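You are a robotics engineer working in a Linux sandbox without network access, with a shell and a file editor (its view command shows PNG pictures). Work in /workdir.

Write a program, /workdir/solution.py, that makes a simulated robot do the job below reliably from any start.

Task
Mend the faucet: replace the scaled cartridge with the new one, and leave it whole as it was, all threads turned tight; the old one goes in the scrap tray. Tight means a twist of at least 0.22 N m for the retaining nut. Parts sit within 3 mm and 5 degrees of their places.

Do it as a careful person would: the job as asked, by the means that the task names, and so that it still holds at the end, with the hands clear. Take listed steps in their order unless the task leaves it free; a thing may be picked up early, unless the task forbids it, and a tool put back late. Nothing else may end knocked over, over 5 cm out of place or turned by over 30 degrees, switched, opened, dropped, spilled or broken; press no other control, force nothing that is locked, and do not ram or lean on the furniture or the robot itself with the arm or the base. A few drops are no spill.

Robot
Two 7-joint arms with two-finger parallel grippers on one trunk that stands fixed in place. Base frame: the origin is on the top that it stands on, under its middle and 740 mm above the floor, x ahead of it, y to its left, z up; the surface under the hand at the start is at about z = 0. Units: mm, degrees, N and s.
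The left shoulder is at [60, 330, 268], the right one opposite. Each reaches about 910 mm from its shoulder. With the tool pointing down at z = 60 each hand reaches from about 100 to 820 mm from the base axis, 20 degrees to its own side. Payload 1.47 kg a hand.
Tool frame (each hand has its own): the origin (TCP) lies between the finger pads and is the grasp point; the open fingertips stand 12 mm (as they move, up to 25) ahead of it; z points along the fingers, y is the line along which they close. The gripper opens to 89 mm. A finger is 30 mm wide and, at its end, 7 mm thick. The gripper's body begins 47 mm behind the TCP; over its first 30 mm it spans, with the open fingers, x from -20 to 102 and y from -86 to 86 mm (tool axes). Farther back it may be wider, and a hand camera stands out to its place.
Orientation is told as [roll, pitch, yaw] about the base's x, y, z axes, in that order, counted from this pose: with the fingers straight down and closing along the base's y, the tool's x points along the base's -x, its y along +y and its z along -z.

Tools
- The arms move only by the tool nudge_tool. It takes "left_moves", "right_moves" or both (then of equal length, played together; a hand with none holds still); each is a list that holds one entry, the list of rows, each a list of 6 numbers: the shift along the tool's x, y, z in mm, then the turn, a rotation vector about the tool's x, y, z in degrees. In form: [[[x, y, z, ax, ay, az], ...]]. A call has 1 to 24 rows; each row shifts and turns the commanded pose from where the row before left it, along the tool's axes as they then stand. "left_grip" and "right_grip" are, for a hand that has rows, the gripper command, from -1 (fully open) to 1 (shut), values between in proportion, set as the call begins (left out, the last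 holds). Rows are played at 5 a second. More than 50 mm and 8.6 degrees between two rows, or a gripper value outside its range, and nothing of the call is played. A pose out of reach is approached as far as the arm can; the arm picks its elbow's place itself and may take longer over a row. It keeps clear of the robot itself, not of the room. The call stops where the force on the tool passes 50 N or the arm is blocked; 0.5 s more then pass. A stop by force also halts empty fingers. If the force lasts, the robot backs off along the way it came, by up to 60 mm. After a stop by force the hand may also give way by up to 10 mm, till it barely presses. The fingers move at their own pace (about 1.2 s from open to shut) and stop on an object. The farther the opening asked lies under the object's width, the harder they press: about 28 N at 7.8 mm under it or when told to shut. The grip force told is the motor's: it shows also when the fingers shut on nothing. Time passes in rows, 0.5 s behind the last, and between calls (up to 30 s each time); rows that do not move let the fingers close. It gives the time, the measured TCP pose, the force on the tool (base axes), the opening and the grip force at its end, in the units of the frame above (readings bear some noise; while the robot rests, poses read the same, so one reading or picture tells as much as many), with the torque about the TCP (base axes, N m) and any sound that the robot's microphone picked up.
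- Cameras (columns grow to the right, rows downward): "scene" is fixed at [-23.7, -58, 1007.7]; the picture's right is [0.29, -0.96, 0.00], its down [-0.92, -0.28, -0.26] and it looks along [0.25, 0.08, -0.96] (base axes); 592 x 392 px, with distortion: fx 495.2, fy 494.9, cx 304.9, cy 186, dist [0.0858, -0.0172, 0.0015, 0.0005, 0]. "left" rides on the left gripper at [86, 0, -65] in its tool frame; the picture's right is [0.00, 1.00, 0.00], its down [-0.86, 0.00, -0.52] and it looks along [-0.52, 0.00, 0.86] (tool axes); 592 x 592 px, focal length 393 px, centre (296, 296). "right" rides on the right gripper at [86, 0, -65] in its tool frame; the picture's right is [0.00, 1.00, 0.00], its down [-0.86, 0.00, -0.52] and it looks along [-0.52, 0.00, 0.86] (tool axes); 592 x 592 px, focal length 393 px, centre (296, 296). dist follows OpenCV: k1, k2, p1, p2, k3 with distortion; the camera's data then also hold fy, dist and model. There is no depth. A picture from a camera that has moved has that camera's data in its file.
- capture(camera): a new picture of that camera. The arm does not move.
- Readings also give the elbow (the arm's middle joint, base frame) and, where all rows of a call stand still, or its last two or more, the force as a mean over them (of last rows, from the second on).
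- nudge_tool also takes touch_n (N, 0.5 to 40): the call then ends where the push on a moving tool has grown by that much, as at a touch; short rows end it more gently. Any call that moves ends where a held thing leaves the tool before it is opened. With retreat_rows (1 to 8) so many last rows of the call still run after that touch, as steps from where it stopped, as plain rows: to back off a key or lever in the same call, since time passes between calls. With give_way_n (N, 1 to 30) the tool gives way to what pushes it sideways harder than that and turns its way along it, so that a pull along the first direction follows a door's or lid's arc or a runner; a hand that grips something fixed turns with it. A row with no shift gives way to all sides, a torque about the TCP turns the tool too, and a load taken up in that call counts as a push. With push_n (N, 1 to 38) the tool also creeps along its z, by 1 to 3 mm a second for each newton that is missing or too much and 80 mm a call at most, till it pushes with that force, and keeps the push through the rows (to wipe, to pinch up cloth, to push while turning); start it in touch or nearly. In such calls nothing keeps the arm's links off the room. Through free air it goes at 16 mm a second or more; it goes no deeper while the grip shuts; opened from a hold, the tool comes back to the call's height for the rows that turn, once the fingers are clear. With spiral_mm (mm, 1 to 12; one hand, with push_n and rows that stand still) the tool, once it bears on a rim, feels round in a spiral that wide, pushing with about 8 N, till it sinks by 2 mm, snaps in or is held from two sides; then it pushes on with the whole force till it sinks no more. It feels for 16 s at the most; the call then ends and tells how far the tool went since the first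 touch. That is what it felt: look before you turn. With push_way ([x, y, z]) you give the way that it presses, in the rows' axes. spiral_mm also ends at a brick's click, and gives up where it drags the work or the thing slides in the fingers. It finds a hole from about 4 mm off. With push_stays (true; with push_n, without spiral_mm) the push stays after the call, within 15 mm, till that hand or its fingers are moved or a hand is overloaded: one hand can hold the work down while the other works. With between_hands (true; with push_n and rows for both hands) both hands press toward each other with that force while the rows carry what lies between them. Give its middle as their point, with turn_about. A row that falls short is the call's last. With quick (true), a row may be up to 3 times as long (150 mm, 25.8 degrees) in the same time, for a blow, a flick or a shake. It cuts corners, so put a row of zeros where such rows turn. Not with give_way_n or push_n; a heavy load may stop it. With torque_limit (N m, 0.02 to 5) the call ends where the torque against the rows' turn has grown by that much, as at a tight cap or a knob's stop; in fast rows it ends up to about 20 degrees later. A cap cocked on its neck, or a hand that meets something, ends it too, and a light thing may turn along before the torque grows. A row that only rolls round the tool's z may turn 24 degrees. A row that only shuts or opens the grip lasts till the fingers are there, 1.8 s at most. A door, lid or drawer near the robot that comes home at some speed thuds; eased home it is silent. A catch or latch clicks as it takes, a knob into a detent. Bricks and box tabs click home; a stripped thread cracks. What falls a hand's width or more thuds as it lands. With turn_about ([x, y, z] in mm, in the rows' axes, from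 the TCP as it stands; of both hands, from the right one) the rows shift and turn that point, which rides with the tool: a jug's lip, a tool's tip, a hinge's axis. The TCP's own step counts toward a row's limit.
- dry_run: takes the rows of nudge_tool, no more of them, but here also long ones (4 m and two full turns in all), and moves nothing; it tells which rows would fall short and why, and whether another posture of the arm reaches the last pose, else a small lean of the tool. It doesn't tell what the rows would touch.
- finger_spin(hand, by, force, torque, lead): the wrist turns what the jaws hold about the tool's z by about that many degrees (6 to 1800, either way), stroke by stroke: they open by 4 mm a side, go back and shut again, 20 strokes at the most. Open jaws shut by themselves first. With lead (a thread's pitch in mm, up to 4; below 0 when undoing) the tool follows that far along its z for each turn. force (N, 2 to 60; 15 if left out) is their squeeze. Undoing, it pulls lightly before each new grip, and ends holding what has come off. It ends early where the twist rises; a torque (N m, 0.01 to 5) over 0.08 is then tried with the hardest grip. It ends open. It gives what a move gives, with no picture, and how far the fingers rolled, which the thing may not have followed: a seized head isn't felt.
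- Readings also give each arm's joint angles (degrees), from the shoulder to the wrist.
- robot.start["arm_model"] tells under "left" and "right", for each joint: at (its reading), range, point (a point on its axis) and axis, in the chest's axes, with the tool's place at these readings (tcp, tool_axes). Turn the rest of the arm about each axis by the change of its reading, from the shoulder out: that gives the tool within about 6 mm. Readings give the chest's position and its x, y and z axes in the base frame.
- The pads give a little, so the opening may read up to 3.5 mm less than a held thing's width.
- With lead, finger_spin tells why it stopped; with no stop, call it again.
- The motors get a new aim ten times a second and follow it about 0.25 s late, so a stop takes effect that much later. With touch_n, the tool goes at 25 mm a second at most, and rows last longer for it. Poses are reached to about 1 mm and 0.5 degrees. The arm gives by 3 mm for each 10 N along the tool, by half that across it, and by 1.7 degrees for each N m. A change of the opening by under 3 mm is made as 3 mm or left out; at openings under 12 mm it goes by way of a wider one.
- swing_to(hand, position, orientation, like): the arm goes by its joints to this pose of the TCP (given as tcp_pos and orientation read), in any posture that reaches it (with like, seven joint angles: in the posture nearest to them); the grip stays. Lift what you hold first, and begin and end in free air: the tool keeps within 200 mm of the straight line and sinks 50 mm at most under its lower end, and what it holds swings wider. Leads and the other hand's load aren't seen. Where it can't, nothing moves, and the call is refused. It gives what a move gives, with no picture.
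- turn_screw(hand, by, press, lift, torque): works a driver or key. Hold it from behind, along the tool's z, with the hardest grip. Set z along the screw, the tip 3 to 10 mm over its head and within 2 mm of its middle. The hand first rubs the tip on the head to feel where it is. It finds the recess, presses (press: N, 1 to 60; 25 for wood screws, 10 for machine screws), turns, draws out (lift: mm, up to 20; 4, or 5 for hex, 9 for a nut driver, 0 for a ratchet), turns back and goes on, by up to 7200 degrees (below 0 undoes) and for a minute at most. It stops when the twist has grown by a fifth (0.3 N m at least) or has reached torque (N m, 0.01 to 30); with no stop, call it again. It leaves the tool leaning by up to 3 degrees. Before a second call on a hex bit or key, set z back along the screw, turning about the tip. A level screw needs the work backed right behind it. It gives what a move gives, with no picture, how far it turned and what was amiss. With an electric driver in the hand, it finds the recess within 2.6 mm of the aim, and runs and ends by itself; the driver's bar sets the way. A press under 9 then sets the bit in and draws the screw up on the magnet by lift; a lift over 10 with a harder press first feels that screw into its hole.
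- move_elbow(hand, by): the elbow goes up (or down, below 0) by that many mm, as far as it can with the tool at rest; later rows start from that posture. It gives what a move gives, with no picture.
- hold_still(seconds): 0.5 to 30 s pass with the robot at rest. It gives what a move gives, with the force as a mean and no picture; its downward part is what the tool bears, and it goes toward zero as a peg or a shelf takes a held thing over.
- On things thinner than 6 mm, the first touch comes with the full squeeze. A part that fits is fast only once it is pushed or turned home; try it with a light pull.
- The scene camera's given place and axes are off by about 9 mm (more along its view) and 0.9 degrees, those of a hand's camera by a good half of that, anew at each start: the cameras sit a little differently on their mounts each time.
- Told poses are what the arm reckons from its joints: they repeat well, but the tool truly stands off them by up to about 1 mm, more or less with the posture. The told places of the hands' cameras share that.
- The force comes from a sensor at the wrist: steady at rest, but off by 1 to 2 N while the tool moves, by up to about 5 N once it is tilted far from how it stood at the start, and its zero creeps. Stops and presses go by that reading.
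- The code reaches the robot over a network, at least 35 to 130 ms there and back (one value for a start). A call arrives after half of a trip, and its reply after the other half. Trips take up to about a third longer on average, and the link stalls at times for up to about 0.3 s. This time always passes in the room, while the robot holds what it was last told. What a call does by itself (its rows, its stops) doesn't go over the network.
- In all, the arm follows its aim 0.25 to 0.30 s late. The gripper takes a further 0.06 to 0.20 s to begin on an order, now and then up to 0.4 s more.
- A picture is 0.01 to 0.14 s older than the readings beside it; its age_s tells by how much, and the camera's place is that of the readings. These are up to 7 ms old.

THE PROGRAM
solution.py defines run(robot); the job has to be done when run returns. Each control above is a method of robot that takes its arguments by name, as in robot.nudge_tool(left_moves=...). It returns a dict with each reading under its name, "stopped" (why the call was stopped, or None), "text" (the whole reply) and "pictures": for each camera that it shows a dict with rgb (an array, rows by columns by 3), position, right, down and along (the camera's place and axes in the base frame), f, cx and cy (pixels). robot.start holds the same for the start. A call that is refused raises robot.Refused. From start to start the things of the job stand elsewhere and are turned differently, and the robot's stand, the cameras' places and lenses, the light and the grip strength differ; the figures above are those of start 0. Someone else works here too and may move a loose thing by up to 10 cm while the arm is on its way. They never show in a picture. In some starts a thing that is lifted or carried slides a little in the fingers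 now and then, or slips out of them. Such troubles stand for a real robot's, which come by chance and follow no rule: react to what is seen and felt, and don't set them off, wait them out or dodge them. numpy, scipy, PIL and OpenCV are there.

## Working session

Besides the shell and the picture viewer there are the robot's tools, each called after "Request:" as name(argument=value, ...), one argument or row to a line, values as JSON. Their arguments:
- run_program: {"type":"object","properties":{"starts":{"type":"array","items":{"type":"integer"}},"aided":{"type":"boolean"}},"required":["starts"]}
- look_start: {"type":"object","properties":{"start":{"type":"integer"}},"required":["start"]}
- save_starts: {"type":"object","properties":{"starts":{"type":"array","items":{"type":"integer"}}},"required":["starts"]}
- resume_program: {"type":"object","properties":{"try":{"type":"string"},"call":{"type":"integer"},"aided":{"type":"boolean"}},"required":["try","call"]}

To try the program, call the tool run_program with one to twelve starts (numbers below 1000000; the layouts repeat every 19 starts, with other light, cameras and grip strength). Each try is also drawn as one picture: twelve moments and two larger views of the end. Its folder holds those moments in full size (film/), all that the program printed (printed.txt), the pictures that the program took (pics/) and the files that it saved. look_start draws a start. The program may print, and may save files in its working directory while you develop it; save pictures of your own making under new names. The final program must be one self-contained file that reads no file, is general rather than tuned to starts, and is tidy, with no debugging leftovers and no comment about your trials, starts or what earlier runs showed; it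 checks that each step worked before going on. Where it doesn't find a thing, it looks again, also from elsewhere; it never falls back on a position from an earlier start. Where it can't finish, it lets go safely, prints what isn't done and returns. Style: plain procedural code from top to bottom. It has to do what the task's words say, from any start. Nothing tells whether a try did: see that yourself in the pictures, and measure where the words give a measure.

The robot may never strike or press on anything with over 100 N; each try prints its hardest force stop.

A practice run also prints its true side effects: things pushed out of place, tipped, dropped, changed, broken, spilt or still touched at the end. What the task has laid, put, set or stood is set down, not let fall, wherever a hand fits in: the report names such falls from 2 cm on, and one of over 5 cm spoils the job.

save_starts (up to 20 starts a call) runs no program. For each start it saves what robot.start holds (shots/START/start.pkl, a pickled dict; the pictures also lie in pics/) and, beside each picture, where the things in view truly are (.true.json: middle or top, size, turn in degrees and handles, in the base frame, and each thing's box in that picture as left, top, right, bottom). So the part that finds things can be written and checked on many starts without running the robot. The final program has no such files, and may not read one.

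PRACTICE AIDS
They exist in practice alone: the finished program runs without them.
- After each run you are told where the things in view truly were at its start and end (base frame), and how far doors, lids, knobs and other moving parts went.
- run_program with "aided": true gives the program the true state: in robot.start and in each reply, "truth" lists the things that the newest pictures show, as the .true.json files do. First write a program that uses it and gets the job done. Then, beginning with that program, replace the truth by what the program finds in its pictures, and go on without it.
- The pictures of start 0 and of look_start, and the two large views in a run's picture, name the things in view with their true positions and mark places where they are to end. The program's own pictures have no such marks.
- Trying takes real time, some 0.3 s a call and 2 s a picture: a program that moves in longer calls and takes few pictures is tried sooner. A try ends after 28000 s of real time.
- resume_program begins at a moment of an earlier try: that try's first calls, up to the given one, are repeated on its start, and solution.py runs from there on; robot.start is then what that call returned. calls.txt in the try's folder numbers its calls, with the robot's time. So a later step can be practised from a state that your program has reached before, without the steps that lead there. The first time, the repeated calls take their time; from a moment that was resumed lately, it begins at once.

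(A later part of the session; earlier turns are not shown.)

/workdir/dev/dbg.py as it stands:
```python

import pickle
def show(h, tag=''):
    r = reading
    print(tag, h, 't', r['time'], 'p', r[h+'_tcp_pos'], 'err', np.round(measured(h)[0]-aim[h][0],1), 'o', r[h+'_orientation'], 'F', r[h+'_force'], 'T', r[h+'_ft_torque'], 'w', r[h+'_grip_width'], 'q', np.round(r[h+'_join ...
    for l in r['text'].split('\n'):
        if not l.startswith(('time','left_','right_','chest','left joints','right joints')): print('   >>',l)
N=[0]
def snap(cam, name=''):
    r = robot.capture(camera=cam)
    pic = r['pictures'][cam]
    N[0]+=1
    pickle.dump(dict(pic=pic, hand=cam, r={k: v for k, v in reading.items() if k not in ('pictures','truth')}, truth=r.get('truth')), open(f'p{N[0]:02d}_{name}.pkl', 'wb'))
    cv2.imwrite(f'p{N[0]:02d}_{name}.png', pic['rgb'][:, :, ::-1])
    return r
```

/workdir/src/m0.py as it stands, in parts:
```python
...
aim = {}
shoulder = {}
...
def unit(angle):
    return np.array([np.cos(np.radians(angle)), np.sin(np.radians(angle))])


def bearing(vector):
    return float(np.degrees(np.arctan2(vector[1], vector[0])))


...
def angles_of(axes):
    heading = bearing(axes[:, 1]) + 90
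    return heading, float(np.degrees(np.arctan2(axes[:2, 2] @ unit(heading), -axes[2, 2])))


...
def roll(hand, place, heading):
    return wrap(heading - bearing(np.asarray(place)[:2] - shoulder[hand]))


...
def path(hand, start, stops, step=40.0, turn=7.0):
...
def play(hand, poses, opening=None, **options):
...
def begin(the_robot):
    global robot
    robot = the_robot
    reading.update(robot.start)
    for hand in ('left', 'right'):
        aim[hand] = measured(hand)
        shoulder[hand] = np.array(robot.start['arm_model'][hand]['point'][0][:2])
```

View /tmp/m.png

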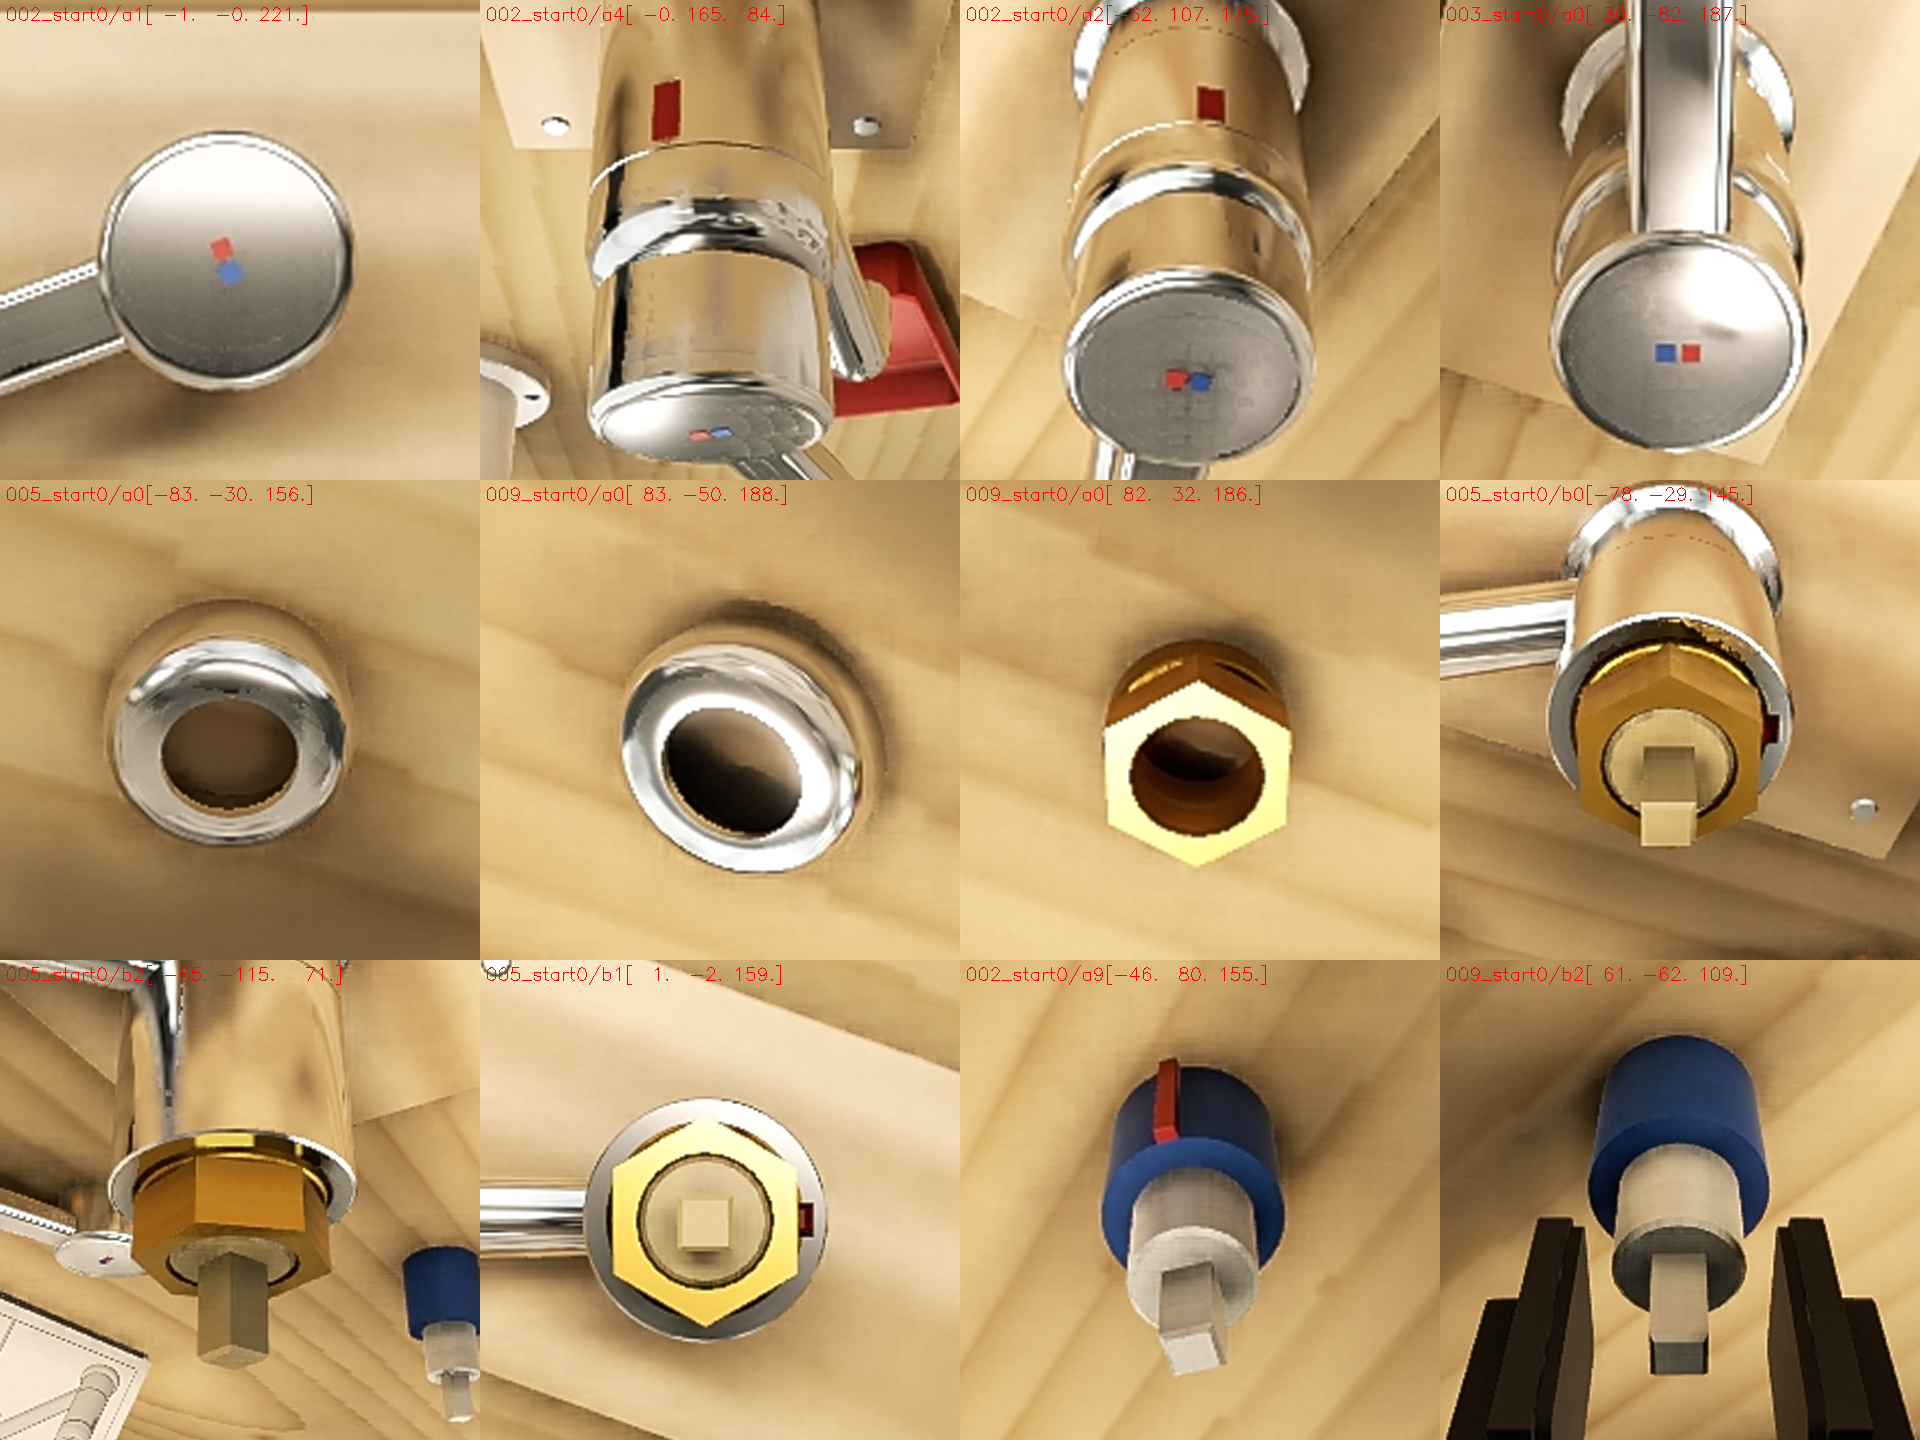

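```bash
cd /workdir; tail -32 dev/e8.py | head -60; cut -c1-170 runs/011_start0/printed.txt | head -70; cut -c1-170 runs/012_start0/printed.txt | head -40
```

```text
def run(robot):
    note(robot.start)
    h='left'
    F=np.array([203.2,0,0.])
    N=np.array([352,-142,0.])
    move(robot,h,N+[0,0,180],down(143),grip=gcmd(50)); show(h)
    move(robot,h,N+[0,0,36],down(143),step=20); show(h)
    grip(robot,h,0); show(h,'shut')
    move(robot,h,N+[0,0,180],down(143),step=20); show(h)
    move(robot,h,F+[0,0,180],down(200),step=30); show(h)
    move(robot,h,F+[0,0,160],down(200),step=30); show(h)
    truth(snap(robot,h,'a0'))
    r=nudge(robot,h,[[0,0,2,0,0,0]]*24,touch_n=6); show(h,'touch')
    r=nudge(robot,h,[Z]*10,push_n=4); show(h,'push')
    truth(snap(robot,h,'a1'))
    for k in range(8):
        for i in range(3):
            r=nudge(robot,h,[[0,0,0.05,0,0,12]]*5,torque_limit=0.12); show(h,'turn')
            if r['stopped']: break
        if r['stopped']: break
        grip(robot,h,46); 
        truth(snap(robot,h,f'b{k}'))
        r=nudge(robot,h,[[0,0,0,0,0,-20]]*9); show(h,'rewind')
        grip(robot,h,0); show(h,'shut')
    for i in range(14):
        r=nudge(robot,h,[[0,0,0,0,0,1.5],Z,Z]); show(h,'tight')
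        if r['left_ft_torque'][2]>0.33: break
    truth(snap(robot,h,'a2'))
 t 330.9 p [352.5, -142.8, 179.3] o [0.2, -0.5, 143.1] F [0.1, -0.2, -0.1] T [0.02, 0.02, 0.0] w 50.2 0.0 q7 19.7
 t 333.1 p [352.0, -142.1, 36.9] o [0.1, 0.1, 143.0] F [0.2, -0.4, 0.3] T [0.05, 0.01, 0.0] w 50.2 0.2 q7 19.4
shut t 334.4 p [351.9, -141.8, 36.4] o [0.1, 0.1, 143.0] F [0.26, -0.46, 0.14] T [0.03, 0.05, 0.0] w 32.0 28.1 q7 19.4
 t 336.6 p [352.4, -141.6, 179.5] o [0.1, 0.0, 143.0] F [0.2, -0.4, -1.0] T [0.05, 0.03, -0.01] w 32.0 27.9 q7 20.5
 t 339.0 p [203.0, 0.8, 179.6] o [-0.3, 0.1, -160.1] F [0.1, -0.4, -0.7] T [0.05, 0.02, 0.0] w 32.0 27.8 q7 86.9
 t 339.8 p [203.4, -0.5, 160.6] o [0.3, 0.1, -160.2] F [0.2, -0.2, -0.6] T [0.02, 0.02, 0.0] w 32.0 28.1 q7 86.7
    cartridge [203.0, 1.0, 83.0] -70.0 0 [46.0, 120.0]
    retaining nut [203.0, -1.0, 128.0] -10.0 0 [117.0, 139.0]
    dome cover [351.0, -60.0, 9.0] -70.0 0 [0.0, 18.0]
touch t 344.1 p [203.9, -0.1, 129.0] o [0.1, 0.1, -160.2] F [-0.1, 0.8, -0.6] T [0.04, 0.01, 0.0] w 32.0 27.9 q7 86.6
   >> stopped in row 18 (left hand): the force on the tool changed by as much as was asked; the commanded pose now lies on the row's line, as far along as the tool got
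push t 346.6 p [203.7, 0.3, 128.1] o [0.0, 0.2, -160.1] F [0.77, 4.74, 3.11] T [0.16, 0.02, -0.02] w 32.0 28.2 q7 86.7
    cartridge [203.0, 1.0, 83.0] -70.0 0 [46.0, 120.0]
    retaining nut [203.0, 0.0, 95.0] -10.0 0 [84.0, 106.0]
    dome cover [351.0, -60.0, 9.0] -70.0 0 [0.0, 18.0]
turn t 348.3 p [203.5, -0.8, 127.7] o [0.0, 0.1, 140.0] F [-1.4, 1.1, 2.3] T [0.04, 0.05, 0.01] w 32.0 27.7 q7 27.9
turn t 349.9 p [202.5, -1.2, 127.4] o [0.0, 0.1, 79.9] F [-3.0, 0.8, 3.1] T [0.04, 0.06, 0.01] w 32.0 28.0 q7 -30.5
turn t 351.5 p [201.7, -0.6, 127.1] o [0.0, 0.0, 20.0] F [-5.9, 3.3, 4.6] T [-0.06, 0.24, 0.02] w 32.0 27.9 q7 -88.9
    cartridge [203.0, 1.0, 83.0] -70.0 0 [46.0, 120.0]
    retaining nut [203.0, 0.0, 95.0] 170.0 0 [84.0, 106.0]
    dome cover [351.0, -60.0, 9.0] -70.0 0 [0.0, 18.0]
    faucet lever [342.0, 91.0, 12.0] -70.0 0 [0.0, 24.0]
rewind t 355.6 p [203.7, -1.3, 125.7] o [0.2, 0.3, -160.0] F [0.3, 0.0, 0.0] T [0.0, 0.04, -0.01] w 46.5 0.1 q7 86.0
shut t 357.0 p [203.5, 0.0, 125.3] o [0.0, 0.3, -160.1] F [-0.44, 1.86, 0.71] T [0.07, 0.06, 0.0] w 32.0 27.9 q7 85.9
turn t 358.7 p [203.3, -0.6, 125.2] o [0.0, 0.2, 139.7] F [-0.4, 0.8, 0.0] T [0.02, 0.04, 0.03] w 32.0 27.6 q7 26.7
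turn t 360.3 p [202.5, -0.8, 124.8] o [0.0, 0.2, 79.7] F [-2.4, -0.4, 0.0] T [0.01, 0.09, 0.03] w 32.0 27.4 q7 -31.6
turn t 361.8 p [201.9, -0.2, 124.7] o [-0.1, 0.0, 19.5] F [-2.8, 1.8, 1.6] T [0.12, 0.31, 0.03] w 32.0 27.9 q7 -90.3
    cartridge [203.0, 1.0, 83.0] -70.0 0 [46.0, 120.0]
    retaining nut [203.0, 0.0, 94.0] -11.0 0 [83.0, 105.0]
    dome cover [351.0, -60.0, 9.0] -70.0 0 [0.0, 18.0]
    faucet lever [342.0, 91.0, 12.0] -70.0 0 [0.0, 24.0]
rewind t 366.1 p [203.4, -1.0, 124.2] o [0.1, 0.2, -160.1] F [0.1, 0.1, -0.1] T [-0.01, 0.02, 0.0] w 46.5 0.2 q7 85.4
shut t 367.5 p [203.0, -0.1, 123.5] o [-0.1, 0.2, -160.0] F [-0.62, 1.57, 0.24] T [0.02, 0.03, -0.02] w 32.0 28.1 q7 85.5
turn t 369.1 p [202.9, -0.4, 123.2] o [0.0, 0.1, 139.6] F [-1.5, 3.3, 1.6] T [0.21, 0.09, 0.03] w 32.0 27.8 q7 26.2
turn t 370.7 p [202.6, -0.5, 123.0] o [0.0, 0.1, 79.7] F [-2.9, 2.8, 1.2] T [0.15, 0.1, 0.02] w 32.0 27.7 q7 -32.8
turn t 372.3 p [202.2, -0.3, 122.8] o [-0.1, 0.0, 19.5] F [-3.3, 3.0, 1.8] T [0.14, 0.02, 0.02] w 32.0 27.9 q7 -90.8
    cartridge [203.0, 1.0, 83.0] -70.0 0 [46.0, 120.0]
    retaining nut [203.0, 0.0, 93.0] 170.0 0 [82.0, 104.0]
    dome cover [351.0, -60.0, 9.0] -70.0 0 [0.0, 18.0]
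    faucet lever [342.0, 91.0, 12.0] -70.0 0 [0.0, 24.0]
rewind t 376.1 p [203.3, -0.9, 122.7] o [0.3, 0.3, -160.1] F [0.2, -0.2, 0.1] T [0.03, 0.04, 0.0] w 46.5 0.1 q7 85.4
shut t 377.9 p [203.1, -0.2, 122.3] o [0.1, 0.3, -160.0] F [-0.76, 1.97, 0.62] T [0.08, 0.03, -0.01] w 32.0 28.2 q7 85.5
turn t 379.5 p [203.1, -0.6, 122.1] o [0.1, 0.3, 139.9] F [-0.9, 2.9, 1.2] T [-0.03, 0.04, 0.02] w 32.0 27.8 q7 26.2
turn t 381.1 p [202.7, -0.5, 121.7] o [0.1, 0.2, 80.0] F [-3.3, 2.2, 1.2] T [-0.09, 0.29, 0.03] w 32.0 28.0 q7 -32.1
turn t 382.6 p [202.3, -0.2, 121.5] o [0.0, 0.0, 20.0] F [-2.9, 1.7, 1.2] T [0.21, 0.3, 0.02] w 32.0 27.6 q7 -90.7
    cartridge [203.0, 1.0, 83.0] -70.0 0 [46.0, 120.0]
    retaining nut [203.0, 0.0, 92.0] -10.0 0 [81.0, 103.0]
    dome cover [351.0, -60.0, 9.0] -70.0 0 [0.0, 18.0]
    faucet lever [342.0, 91.0, 12.0] -70.0 0 [0.0, 24.0]
rewind t 386.7 p [204.2, -0.8, 121.2] o [0.2, 0.1, -159.9] F [0.1, 0.0, -0.2] T [-0.01, 0.02, 0.0] w 46.5 0.0 q7 85.1
shut t 388.3 p [203.7, 0.3, 120.9] o [0.0, 0.1, -159.9] F [0.62, 1.84, 0.32] T [0.07, 0.06, 0.01] w 32.0 27.6 q7 85.1
turn t 389.9 p [203.5, -0.7, 120.7] o [0.0, 0.1, 139.9] F [0.1, 0.2, -0.3] T [0.03, 0.04, -0.01] w 32.0 27.5 q7 25.9
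turn t 391.5 p [202.6, -1.2, 120.6] o [0.0, 0.1, 79.5] F [-2.7, -0.1, 0.3] T [-0.02, 0.0, -0.02] w 32.0 27.9 q7 -33.5
turn t 393.1 p [201.7, -0.4, 120.3] o [0.0, 0.1, 19.8] F [-5.8, 0.8, 1.9] T [0.15, 0.36, -0.02] w 32.0 28.0 q7 -91.2
    cartridge [203.0, 1.0, 83.0] -70.0 0 [46.0, 120.0]
    retaining nut [203.0, 0.0, 92.0] 170.0 0 [81.0, 103.0]
    dome cover [351.0, -60.0, 9.0] -70.0 0 [0.0, 18.0]
    faucet lever [342.0, 91.0, 12.0] -70.0 0 [0.0, 24.0]
rewind t 397.2 p [203.1, -1.0, 120.2] o [0.2, 0.2, -159.8] F [0.2, 0.0, -0.3] T [0.0, 0.03, -0.01] w 46.5 0.0 q7 84.9
shut t 398.6 p [202.6, -0.1, 119.6] o [0.0, 0.2, -160.0] F [-0.46, 1.29, 0.29] T [0.05, 0.09, 0.02] w 32.0 27.7 q7 84.8
turn t 400.1 p [202.6, -0.2, 119.4] o [0.0, 0.1, 140.1] F [-3.6, 2.3, 1.1] T [-0.02, -0.03, -0.01] w 32.0 27.9 q7 25.8
turn t 401.7 p [202.5, -0.3, 119.1] o [0.0, 0.1, 79.9] F [-3.5, 3.3, 3.3] T [-0.02, 0.12, -0.01] w 32.0 27.5 q7 -33.5
turn t 403.4 p [202.6, -0.0, 119.0] o [0.0, 0.1, 20.0] F [-3.1, 3.1, 3.8] T [0.25, 0.16, 0.1] w 32.0 27.8 q7 -91.4
    cartridge [203.0, 1.0, 83.0] -70.0 0 [46.0, 120.0]
    retaining nut [203.0, 0.0, 91.0] -10.0 0 [80.0, 102.0]
    dome cover [351.0, -60.0, 9.0] -70.0 0 [0.0, 18.0]
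    faucet lever [342.0, 91.0, 12.0] -70.0 0 [0.0, 24.0]
rewind t 407.5 p [203.4, -1.3, 118.3] o [0.6, 0.1, -160.0] F [0.1, 0.0, -0.2] T [0.0, 0.02, 0.0] w 46.5 0.1 q7 84.7
shut t 408.9 p [203.7, 0.2, 118.2] o [0.0, 0.1, -160.1] F [-0.69, 2.15, 0.92] T [0.04, 0.06, -0.01] w 32.0 27.7 q7 84.6
turn t 409.8 p [203.7, 0.2, 118.2] o [0.0, 0.2, -166.0] F [-0.2, 0.9, 0.0] T [0.02, 0.03, -0.17] w 32.0 27.6 q7 78.6
 t 408.9 p [202.9, 0.1, 113.5] o [0.0, 0.2, -160.1] F [-0.66, 2.49, 2.53] T [0.04, 0.08, -0.03] w 32.0 28.3 q7 86.1
-162.2 32.0 28.3 0.0 [-0.04, 0.01, 0.02, 0.03, -0.03, -0.02, 0.02, 0.01] -12.0
-164.2 32.0 27.8 0.004 [0.01, -0.03, 0.04, 0.03, -0.02, 0.0, 0.01, -0.01] -14.0
-165.9 32.0 28.3 -0.011 [-0.01, -0.03, 0.02, 0.01, -0.04, -0.02, 0.03, -0.05] -16.0
-167.8 32.0 28.2 -0.002 [-0.01, 0.0, -0.03, -0.03, 0.02, 0.01, 0.0, 0.02] -18.0
-170.1 32.0 27.3 -0.001 [-0.03, 0.01, 0.03, -0.04, -0.02, 0.02, 0.0, 0.02] -20.0
-172.0 32.0 27.8 0.006 [0.04, 0.01, 0.0, 0.0, -0.04, 0.03, 0.0, 0.01] -22.0
-173.9 32.0 27.6 0.028 [0.05, 0.04, 0.01, 0.03, 0.03, 0.01, 0.03, 0.02] -24.0
-175.9 32.0 28.1 0.026 [0.05, 0.01, 0.04, 0.01, 0.06, 0.05, 0.0, -0.01] -26.0
-177.8 32.0 27.7 0.051 [0.09, 0.06, 0.05, 0.08, 0.03, 0.05, 0.04, 0.01] -28.0
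-179.9 32.0 28.4 0.066 [0.13, 0.07, 0.1, 0.07, 0.07, 0.01, 0.02, 0.06] -30.0
178.2 32.0 28.2 0.13 [0.2, 0.21, 0.13, 0.05, 0.06, 0.12, 0.13, 0.14] -32.0
176.2 32.0 28.4 0.039 [0.16, 0.06, -0.13, -0.05, 0.04, 0.19, 0.07, -0.03] -34.0
174.1 32.0 28.0 0.156 [0.43, 0.26, -0.03, 0.23, 0.2, 0.28, -0.02, -0.1] -36.0
172.3 32.0 27.6 0.161 [0.48, 0.2, 0.16, 0.22, 0.12, -0.03, -0.02, 0.16] -37.0
170.3 32.0 27.8 0.288 [0.45, 0.44, 0.47, 0.12, 0.02, 0.31, 0.41, 0.08] -39.0
168.6 32.0 27.8 0.348 [0.67, 0.25, 0.4, 0.49, 0.28, 0.11, 0.3, 0.28] -41.0
166.8 32.0 27.6 0.36 [0.48, 0.29, 0.25, 0.45, 0.55, 0.3, 0.18, 0.38] -42.0
164.6 32.3 28.1 0.509 [0.7, 0.35, 0.57, 0.64, 0.35, 0.25, 0.55, 0.66] -44.0
162.8 32.7 27.7 0.544 [0.75, 0.56, 0.65, 0.47, 0.5, 0.64, 0.46, 0.32] -45.0
160.9 32.7 28.4 0.494 [0.66, 0.59, 0.4, 0.4, 0.3, 0.57, 0.65, 0.38] -46.0
158.6 33.7 28.0 0.478 [0.6, 0.56, 0.58, 0.32, 0.21, 0.45, 0.56, 0.54] -46.0
156.7 34.0 27.8 0.431 [0.62, 0.29, 0.4, 0.38, 0.52, 0.36, 0.37, 0.51] -47.0
154.4 34.3 27.9 0.376 [0.69, 0.41, 0.33, 0.19, 0.52, 0.28, 0.18, 0.41] -47.0
152.4 34.6 27.7 0.385 [0.57, 0.46, 0.35, 0.19, 0.34, 0.49, 0.48, 0.2] -47.0
150.4 35.3 27.4 0.385 [0.65, 0.5, 0.32, 0.17, 0.33, 0.33, 0.47, 0.31] -48.0
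148.4 35.3 27.6 0.33 [0.51, 0.21, 0.31, 0.45, 0.44, 0.28, 0.14, 0.3] -48.0
146.2 35.6 28.2 0.304 [0.47, 0.46, 0.25, 0.25, 0.39, 0.25, 0.1, 0.26] -48.0
144.4 36.0 27.9 0.296 [0.52, 0.47, 0.42, 0.16, 0.29, 0.16, 0.05, 0.3] -48.0
142.2 36.3 28.2 0.192 [0.36, 0.34, 0.04, 0.03, 0.26, 0.35, 0.14, 0.02] -48.0
139.9 36.3 28.2 0.221 [0.5, 0.17, 0.18, 0.17, 0.3, 0.15, 0.0, 0.3] -48.0
```

```bash
cd /workdir; cut -c1-150 runs/013_start0/printed.txt | head -50; cut -c1-150 runs/004_start0/printed.txt | head -16;  cut -c1-150 runs/003_start0/printed.txt | grep -v "^    " | head -40
```

```text
 t 414.8 p [202.9, -0.1, 113.5] o [0.0, 0.1, 177.4] F [-0.1, -0.4, 0.1] T [-0.01, 0.13, 0.08] w 32.0 28.2 q7 63.7
   >> taken
 t 416.0 p [202.9, -0.1, 113.4] o [0.0, 0.1, 176.9] F [0.11, 0.0, 0.05] T [-0.01, 0.04, 0.0] w 60.4 0.1 q7 63.2
 t 417.6 p [203.1, -0.0, 179.7] o [0.0, 0.3, 140.2] F [0.0, 0.0, -0.5] T [0.0, 0.0, 0.0] w 60.4 0.0 q7 27.3
 t 419.2 p [351.4, -60.1, 179.1] o [0.1, -0.4, 110.0] F [0.1, 0.0, -0.3] T [-0.01, 0.01, 0.0] w 65.7 0.0 q7 -17.6
 t 421.4 p [351.4, -60.8, 26.9] o [0.1, -0.1, 110.1] F [0.6, 0.1, 0.0] T [-0.02, 0.08, 0.0] w 65.7 0.0 q7 -21.5
shut t 423.3 p [350.7, -60.5, 27.2] o [0.0, 0.3, 110.1] F [0.09, -0.03, 0.13] T [0.02, 0.02, 0.0] w 45.2 27.1 q7 -21.6
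 t 425.6 p [351.4, -60.0, 170.2] o [0.0, -0.1, 110.1] F [0.1, -0.2, -0.3] T [0.03, 0.02, 0.0] w 45.2 27.2 q7 -17.8
 t 427.6 p [203.1, 1.1, 169.8] o [0.0, -0.1, 110.0] F [0.1, 0.0, -0.3] T [0.01, 0.02, 0.0] w 45.2 27.2 q7 -1.9
 t 428.4 p [204.1, -0.3, 150.0] o [0.0, -0.1, 109.5] F [0.0, -0.1, -0.3] T [0.02, 0.0, 0.0] w 45.2 27.1 q7 -2.6
    cartridge [203.0, 1.0, 83.0] -70.0 0 [46.0, 120.0]
    retaining nut [203.0, 0.0, 91.0] -33.0 0 [80.0, 102.0]
    dome cover [204.0, 1.0, 132.0] -70.0 0 [122.0, 141.0]
    faucet lever [342.0, 91.0, 12.0] -70.0 0 [0.0, 24.0]
touch t 432.6 p [203.4, -0.5, 117.7] o [0.0, -0.1, 109.5] F [-0.7, -0.4, -0.3] T [-0.02, 0.02, 0.0] w 45.2 26.8 q7 -2.9
   >> stopped in row 18 (left hand): the force on the tool changed by as much as was asked; the commanded pose now lies on the row's line, as far alon
push t 433.8 p [203.5, -0.6, 117.9] o [0.0, -0.1, 109.5] F [-0.66, -0.21, -0.35] T [-0.01, 0.04, 0.0] w 45.2 27.4 q7 -2.9
push t 435.0 p [203.4, -0.7, 116.7] o [0.0, -0.1, 109.5] F [-0.31, -0.16, -0.17] T [0.01, 0.01, 0.0] w 45.2 27.3 q7 -2.9
push t 436.2 p [203.4, -0.8, 116.8] o [0.0, -0.1, 109.5] F [-0.23, -0.05, -0.18] T [0.0, 0.03, 0.0] w 45.2 27.5 q7 -2.9
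push t 437.4 p [203.5, -1.0, 116.4] o [0.0, 0.0, 109.5] F [-0.34, -0.02, 1.66] T [-0.04, 0.01, -0.01] w 45.2 27.8 q7 -2.9
push t 438.6 p [203.5, -1.0, 116.4] o [0.0, 0.0, 109.5] F [-0.36, 0.42, 2.92] T [-0.04, 0.01, 0.0] w 45.2 27.0 q7 -2.9
push t 439.8 p [203.5, -1.1, 116.3] o [0.0, 0.0, 109.5] F [-0.87, 1.34, 5.11] T [-0.02, 0.03, 0.0] w 45.2 27.5 q7 -2.9
push t 440.9 p [203.3, -1.2, 116.3] o [0.0, 0.0, 109.5] F [-1.39, 2.59, 7.43] T [0.0, 0.04, 0.0] w 45.2 27.7 q7 -2.9
push t 442.1 p [203.3, -1.3, 116.3] o [0.0, 0.0, 109.5] F [-1.46, 2.54, 7.49] T [0.0, 0.03, 0.0] w 45.2 27.1 q7 -2.9
    cartridge [203.0, 1.0, 83.0] -70.0 0 [46.0, 120.0]
    retaining nut [203.0, 0.0, 91.0] -33.0 0 [80.0, 102.0]
    dome cover [203.0, -1.0, 98.0] -70.0 0 [89.0, 107.0]
    faucet lever [342.0, 91.0, 12.0] -70.0 0 [0.0, 24.0]
back t 443.6 p [203.4, -0.7, 116.4] o [0.0, -0.1, 109.5] F [-0.21, 0.02, 0.91] T [-0.01, 0.03, 0.0] w 45.2 28.0 q7 -2.9
 t 444.8 p [203.4, -0.7, 116.4] o [0.0, -0.1, 109.5] F [0.08, -0.01, 0.09] T [-0.01, 0.04, 0.0] w 64.7 0.0 q7 -2.9
 t 446.2 p [203.9, 0.7, 180.4] o [0.0, 0.2, 110.0] F [0.2, 0.0, -0.4] T [0.0, 0.03, -0.01] w 64.7 0.1 q7 -2.4
    cartridge [203.0, 1.0, 83.0] -70.0 0 [46.0, 120.0]
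    retaining nut [203.0, 0.0, 91.0] -33.0 0 [80.0, 102.0]
    dome cover [203.0, 0.0, 98.0] -70.0 0 [89.0, 107.0]
    faucet lever [342.0, 91.0, 12.0] -70.0 0 [0.0, 24.0]
 t 447.9 p [329.9, 121.8, 179.7] o [0.2, 0.3, 110.0] F [0.1, 0.0, -0.2] T [0.0, 0.01, 0.0] w 64.7 0.0 q7 -24.4
 t 450.1 p [331.2, 122.0, 27.7] o [-0.1, -0.4, 110.0] F [0.1, 0.0, 0.0] T [0.0, 0.01, -0.01] w 64.7 0.1 q7 -33.0
shut t 452.2 p [331.0, 122.2, 27.6] o [-0.2, -0.3, 110.0] F [0.06, 0.04, 0.03] T [-0.02, 0.02, 0.0] w 41.6 27.6 q7 -32.9
 t 454.4 p [330.7, 121.1, 180.3] o [0.2, -0.2, 110.0] F [0.4, -0.1, -1.9] T [0.04, 0.06, 0.0] w 41.6 27.2 q7 -24.1
 t 456.2 p [203.1, -0.5, 179.5] o [-0.3, -0.1, 110.1] F [0.6, -0.1, -1.3] T [0.03, 0.1, -0.01] w 41.6 27.1 q7 -1.9
 t 456.9 p [202.8, 0.1, 155.3] o [-0.2, 0.4, 110.1] F [0.4, -0.4, -1.1] T [0.08, 0.06, 0.0] w 41.6 27.8 q7 -2.1
    dome cover [203.0, 0.0, 98.0] -70.0 0 [89.0, 107.0]
    faucet lever [214.0, -32.0, 140.0] -71.0 1 [128.0, 153.0]
touch t 460.1 p [203.1, -0.2, 135.9] o [0.3, 0.3, 110.2] F [0.1, -0.3, -0.4] T [0.06, -0.01, 0.0] w 41.6 27.0 q7 -2.8
   >> stopped in row 12 (left hand): the force on the tool changed by as much as was asked; the commanded pose now lies on the row's line, as far alon
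push t 461.2 p [203.0, -0.1, 135.9] o [0.2, 0.3, 110.1] F [0.36, -0.21, -0.63] T [0.04, 0.01, -0.01] w 41.6 27.6 q7 -2.8
push t 462.4 p [203.1, -0.2, 135.5] o [0.0, 0.4, 110.1] F [-0.01, -0.23, 1.37] T [0.1, -0.12, -0.01] w 41.6 27.4 q7 -2.5
push t 463.6 p [203.2, -0.2, 135.4] o [-0.1, 0.3, 110.1] F [-0.23, 0.05, 2.6] T [0.12, -0.15, 0.01] w 41.6 27.6 q7 -2.4
push t 464.8 p [203.1, -0.5, 135.1] o [-0.1, 0.3, 110.1] F [-0.93, 1.24, 4.97] T [0.13, -0.14, 0.02] w 41.6 28.1 q7 -2.4
push t 466.0 p [203.1, -0.6, 135.1] o [-0.1, 0.4, 110.1] F [-1.53, 2.49, 7.36] T [0.14, -0.15, 0.01] w 41.6 27.6 q7 -2.4
 t 46.3 p [202.4, 0.4, 200.1] o [-0.2, 0.2, 19.9] F [0.0, 0.0, 0.1] T [0.0, 0.01, 0.0] w 88.4 0.1 q7 -97.8
 t 47.9 p [203.1, 0.6, 113.9] o [0.3, 0.1, 20.2] F [0.1, -0.1, 0.3] T [0.01, 0.01, 0.0] w 65.7 0.1 q7 -96.2
shut t 49.8 p [203.1, 0.4, 114.1] o [0.2, 0.1, 20.2] F [0.05, -0.16, 0.33] T [0.02, 0.0, 0.0] w 45.2 26.7 q7 -96.2
   >> heard: pop
 t 51.0 p [203.1, 0.4, 114.1] o [0.2, 0.1, 20.2] F [0.01, -0.13, 0.41] T [0.03, 0.0, 0.0] w 45.2 27.0 q7 -96.2
    cartridge [229.0, 243.0, 37.0] -45.0 0 [0.0, 74.0]
    retaining nut [203.0, 0.0, 91.0] -70.0 0 [80.0, 102.0]
    dome cover [203.0, 0.0, 97.0] -70.0 0 [88.0, 106.0]
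    faucet lever [342.0, 91.0, 12.0] -70.0 0 [0.0, 24.0]
    scaled cartridge [203.0, 1.0, 83.0] -70.0 0 [46.0, 120.0]
turn t 52.3 p [203.0, 0.4, 114.1] o [0.2, 0.1, 22.2] F [-0.03, 0.02, 0.26] T [0.01, 0.01, 0.0] w 45.2 27.0 q7 -94.2
turn t 53.5 p [203.0, 0.4, 114.1] o [0.2, 0.1, 24.2] F [-0.01, -0.1, 0.12] T [0.01, 0.0, 0.0] w 45.2 27.4 q7 -92.3
turn t 54.7 p [203.0, 0.4, 114.1] o [0.2, 0.1, 26.5] F [-0.03, 0.04, 0.2] T [0.0, 0.01, 0.0] w 45.2 27.0 q7 -90.1
turn t 55.9 p [203.0, 0.4, 114.1] o [0.2, 0.1, 28.4] F [0.11, -0.07, 0.17] T [0.01, 0.01, 0.0] w 45.2 27.4 q7 -88.2
turn t 57.1 p [203.1, 0.5, 114.1] o [0.2, 0.1, 30.4] F [0.1, 0.0, 0.17] T [0.0, 0.01, 0.0] w 45.2 26.8 q7 -86.3
turn t 58.2 p [203.0, 0.5, 114.0] o [0.2, 0.1, 32.1] F [-0.05, -0.03, 0.25] T [0.03, 0.01, 0.0] w 45.2 26.8 q7 -84.7
 t 2.2 p [299.9, 60.4, 320.0] o [0.2, -0.2, 54.9] F [0.0, 0.0, 0.1] T [0.01, 0.01, 0.0] w 88.8 0.2 q [47.5, -22.8, 0.7, 124.2, 0.2, 78.9, -76.9] stop 
 t 4.2 p [203.5, -0.0, 219.8] o [-0.2, 0.0, 110.2] F [0.2, 0.1, 0.0] T [-0.02, 0.03, 0.0] w 88.8 0.1 q [43.7, -22.2, 20.9, 138.8, 8.6, 62.3, -10.6] st
 t 5.8 p [202.6, -1.1, 134.3] o [0.0, 0.2, 110.1] F [0.0, -0.1, 0.3] T [0.01, 0.0, 0.0] w 70.0 0.0 q [43.2, -14.2, 23.5, 147.3, 7.8, 45.8, -9.2] stop 
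 t 7.0 p [202.6, -1.0, 134.2] o [0.0, 0.3, 110.1] F [0.0, 0.0, 0.2] T [0.0, 0.0, 0.0] w 70.0 0.0 q [43.3, -14.2, 23.5, 147.4, 7.8, 45.6, -9.3] stop No
shut t 9.0 p [203.0, -0.8, 134.3] o [0.4, 0.3, 110.2] F [3.1, 0.9, 0.1] T [0.03, -0.01, -0.01] w 41.6 26.6 q [43.3, -14.2, 23.2, 147.4, 8.3, 45.8, -9.
 t 10.2 p [203.0, -0.8, 134.3] o [0.4, 0.3, 110.2] F [3.0, 0.9, 0.1] T [0.01, -0.01, -0.02] w 41.6 26.5 q [43.3, -14.2, 23.2, 147.4, 8.3, 45.7, -9.8] 
time: 10.2
left_tcp_pos: [203.0, -0.8, 134.3]
left_orientation: [0.4, 0.3, 110.2]
left_force: [3.0, 0.9, 0.1]
left_mean force: [3.08, 0.88, 0.11]
left_ft_torque: [0.01, -0.01, -0.02]
left_grip_width: 41.6
left_finger_force: 26.5
left_joint angles: [43.3, -14.2, 23.2, 147.4, 8.3, 45.7, -9.8]
left_elbow: [28.1, 332.0, 563.9]
right_tcp_pos: [409.1, -216.0, 315.1]
right_orientation: [0.0, -0.1, 0.0]
right_force: [0.1, 0.1, 0.0]
right_mean force: [0.09, 0.02, 0.0]
right_ft_torque: [-0.01, 0.01, 0.0]
right_grip_width: 88.8
right_finger_force: 0.0
right_joint angles: [78.5, -35.0, -45.6, 123.0, -24.4, 83.6, -138.6]
right_elbow: [69.0, -472.9, 529.0]
left joints allow a turn about the tool's z of: [170.0, -220.0]
chest position: [-0.0, 0.1, 267.8]
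chest axes: [[1.0, 0.0, 0.0], [0.0, 1.0, 0.0], [0.0, 0.0, 1.0]]
up t 11.5 p [203.0, -0.8, 134.3] o [0.4, 0.3, 110.2] F [1.8, -2.1, -4.6] T [-0.03, -0.05, 0.02] w 41.6 26.8 q [43.3, -14.2, 23.2, 147.4, 8.3, 45.7, -9
up t 12.7 p [202.8, -1.1, 138.0] o [0.4, 0.2, 110.1] F [0.0, -0.2, -1.0] T [0.04, 0.01, 0.0] w 41.6 27.1 q [43.3, -14.6, 23.1, 147.1, 8.4, 46.5, -9.9]
up t 13.9 p [202.7, -1.2, 140.6] o [0.4, 0.2, 110.1] F [-0.1, 0.0, -1.1] T [0.02, -0.01, 0.0] w 41.6 27.0 q [43.4, -14.9, 23.0, 146.9, 8.5, 47.0, -9.9
up t 15.1 p [202.6, -1.3, 142.3] o [0.4, 0.2, 110.1] F [0.1, -0.1, -1.1] T [0.03, 0.01, 0.0] w 41.6 27.1 q [43.4, -15.1, 23.0, 146.7, 8.5, 47.3, -10.0
up t 16.2 p [202.7, -1.5, 144.3] o [0.4, 0.2, 110.1] F [-0.2, -0.1, -1.4] T [0.03, -0.01, -0.01] w 41.6 26.6 q [43.4, -15.4, 22.9, 146.6, 8.6, 47.8, -
up t 17.4 p [202.9, -1.5, 146.0] o [0.4, 0.2, 110.1] F [0.0, 0.0, -1.1] T [0.02, 0.01, -0.01] w 41.6 27.5 q [43.4, -15.6, 22.9, 146.4, 8.6, 48.1, -10.
up t 18.6 p [202.6, -1.0, 148.4] o [0.4, 0.2, 110.1] F [0.0, -0.1, -1.2] T [0.02, 0.0, -0.01] w 41.6 27.2 q [43.5, -15.9, 22.8, 146.3, 8.7, 48.6, -10.
up t 19.8 p [202.6, -1.0, 150.0] o [0.4, 0.2, 110.1] F [0.1, -0.1, -1.2] T [0.03, 0.02, 0.0] w 41.6 26.9 q [43.5, -16.1, 22.8, 146.1, 8.8, 48.9, -10.2
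up t 21.0 p [202.5, -1.0, 152.2] o [0.4, 0.2, 110.2] F [0.1, 0.0, -1.2] T [0.01, 0.02, 0.0] w 41.6 26.8 q [43.5, -16.4, 22.7, 146.0, 8.8, 49.4, -10.2]
up t 22.2 p [202.4, -1.1, 153.7] o [0.4, 0.2, 110.2] F [0.0, 0.0, -1.1] T [0.01, 0.01, -0.01] w 41.6 27.2 q [43.5, -16.6, 22.7, 145.8, 8.8, 49.7, -10.
up t 23.4 p [202.7, -1.2, 156.5] o [0.4, 0.2, 110.2] F [0.1, 0.0, -1.1] T [0.01, 0.02, 0.0] w 41.6 27.4 q [43.5, -16.8, 22.6, 145.6, 8.9, 50.2, -10.3]
up t 24.6 p [202.6, -1.4, 158.1] o [0.4, 0.2, 110.1] F [0.2, 0.2, -1.1] T [-0.02, 0.04, 0.0] w 41.6 26.9 q [43.5, -17.0, 22.5, 145.4, 8.9, 50.5, -10.3
```

```bash
cd /workdir; cat > dev/e13.py <<'E'
def run(r):
    begin(r)
    az={};T={}
    for h in ('left','right'):
        az[h]=bearing(aim[h][0][:2]-shoulder[h])
    def park(h):
        p=np.r_[shoulder[h]+260*unit(az[h]),600]
        q=np.clip(roll(h,aim[h][0],angles_of(aim[h][1])[0]),-90,90)
        play(h,path(h,aim[h],[(np.r_[aim[h][0][:2],max(400,aim[h][0][2])],angles_of(aim[h][1])[0],angles_of(aim[h][1])[1]),(p,az[h]+q,0)],45,8.4)); show(h,'park')
    park('right')
    for h in ('left','right'):
        s=1 if h=='left' else -1
        v=np.array([260,s*110,450.])
        q0=np.sign(roll(h,aim[h][0],angles_of(aim[h][1])[0]))
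        play(h,path(h,aim[h],[(np.r_[aim[h][0][:2],max(400,aim[h][0][2])],angles_of(aim[h][1])[0],0)],45,8.4))
        for q in (90*q0,0,-90*q0):
            play(h,path(h,aim[h],[(v,bearing(v[:2]-shoulder[h])+q,31)],45,8.4)); show(h,'view')
            for o in snap(h,'v')['truth']: T[o['name']]=o
        park(h)
    F=np.array(T['dome cover']['centre'][:2]); h='left' if F[1]>0 else 'right'
    a=bearing(F-shoulder[h]); q0=np.sign(roll(h,aim[h][0],angles_of(aim[h][1])[0]))
    play(h,path(h,aim[h],[(np.r_[F,380],a+100*q0,0)],45,8.4))
    for q in (100,33,-33,-100):
        play(h,path(h,aim[h],[(np.r_[F,190],a+q*q0,0)]*2,45,8.4)); show(h,'cal'); snap(h,'c')
E
cat src/m0.py dev/dbg.py dev/e13.py > solution.py
```

```text
(no output)
```

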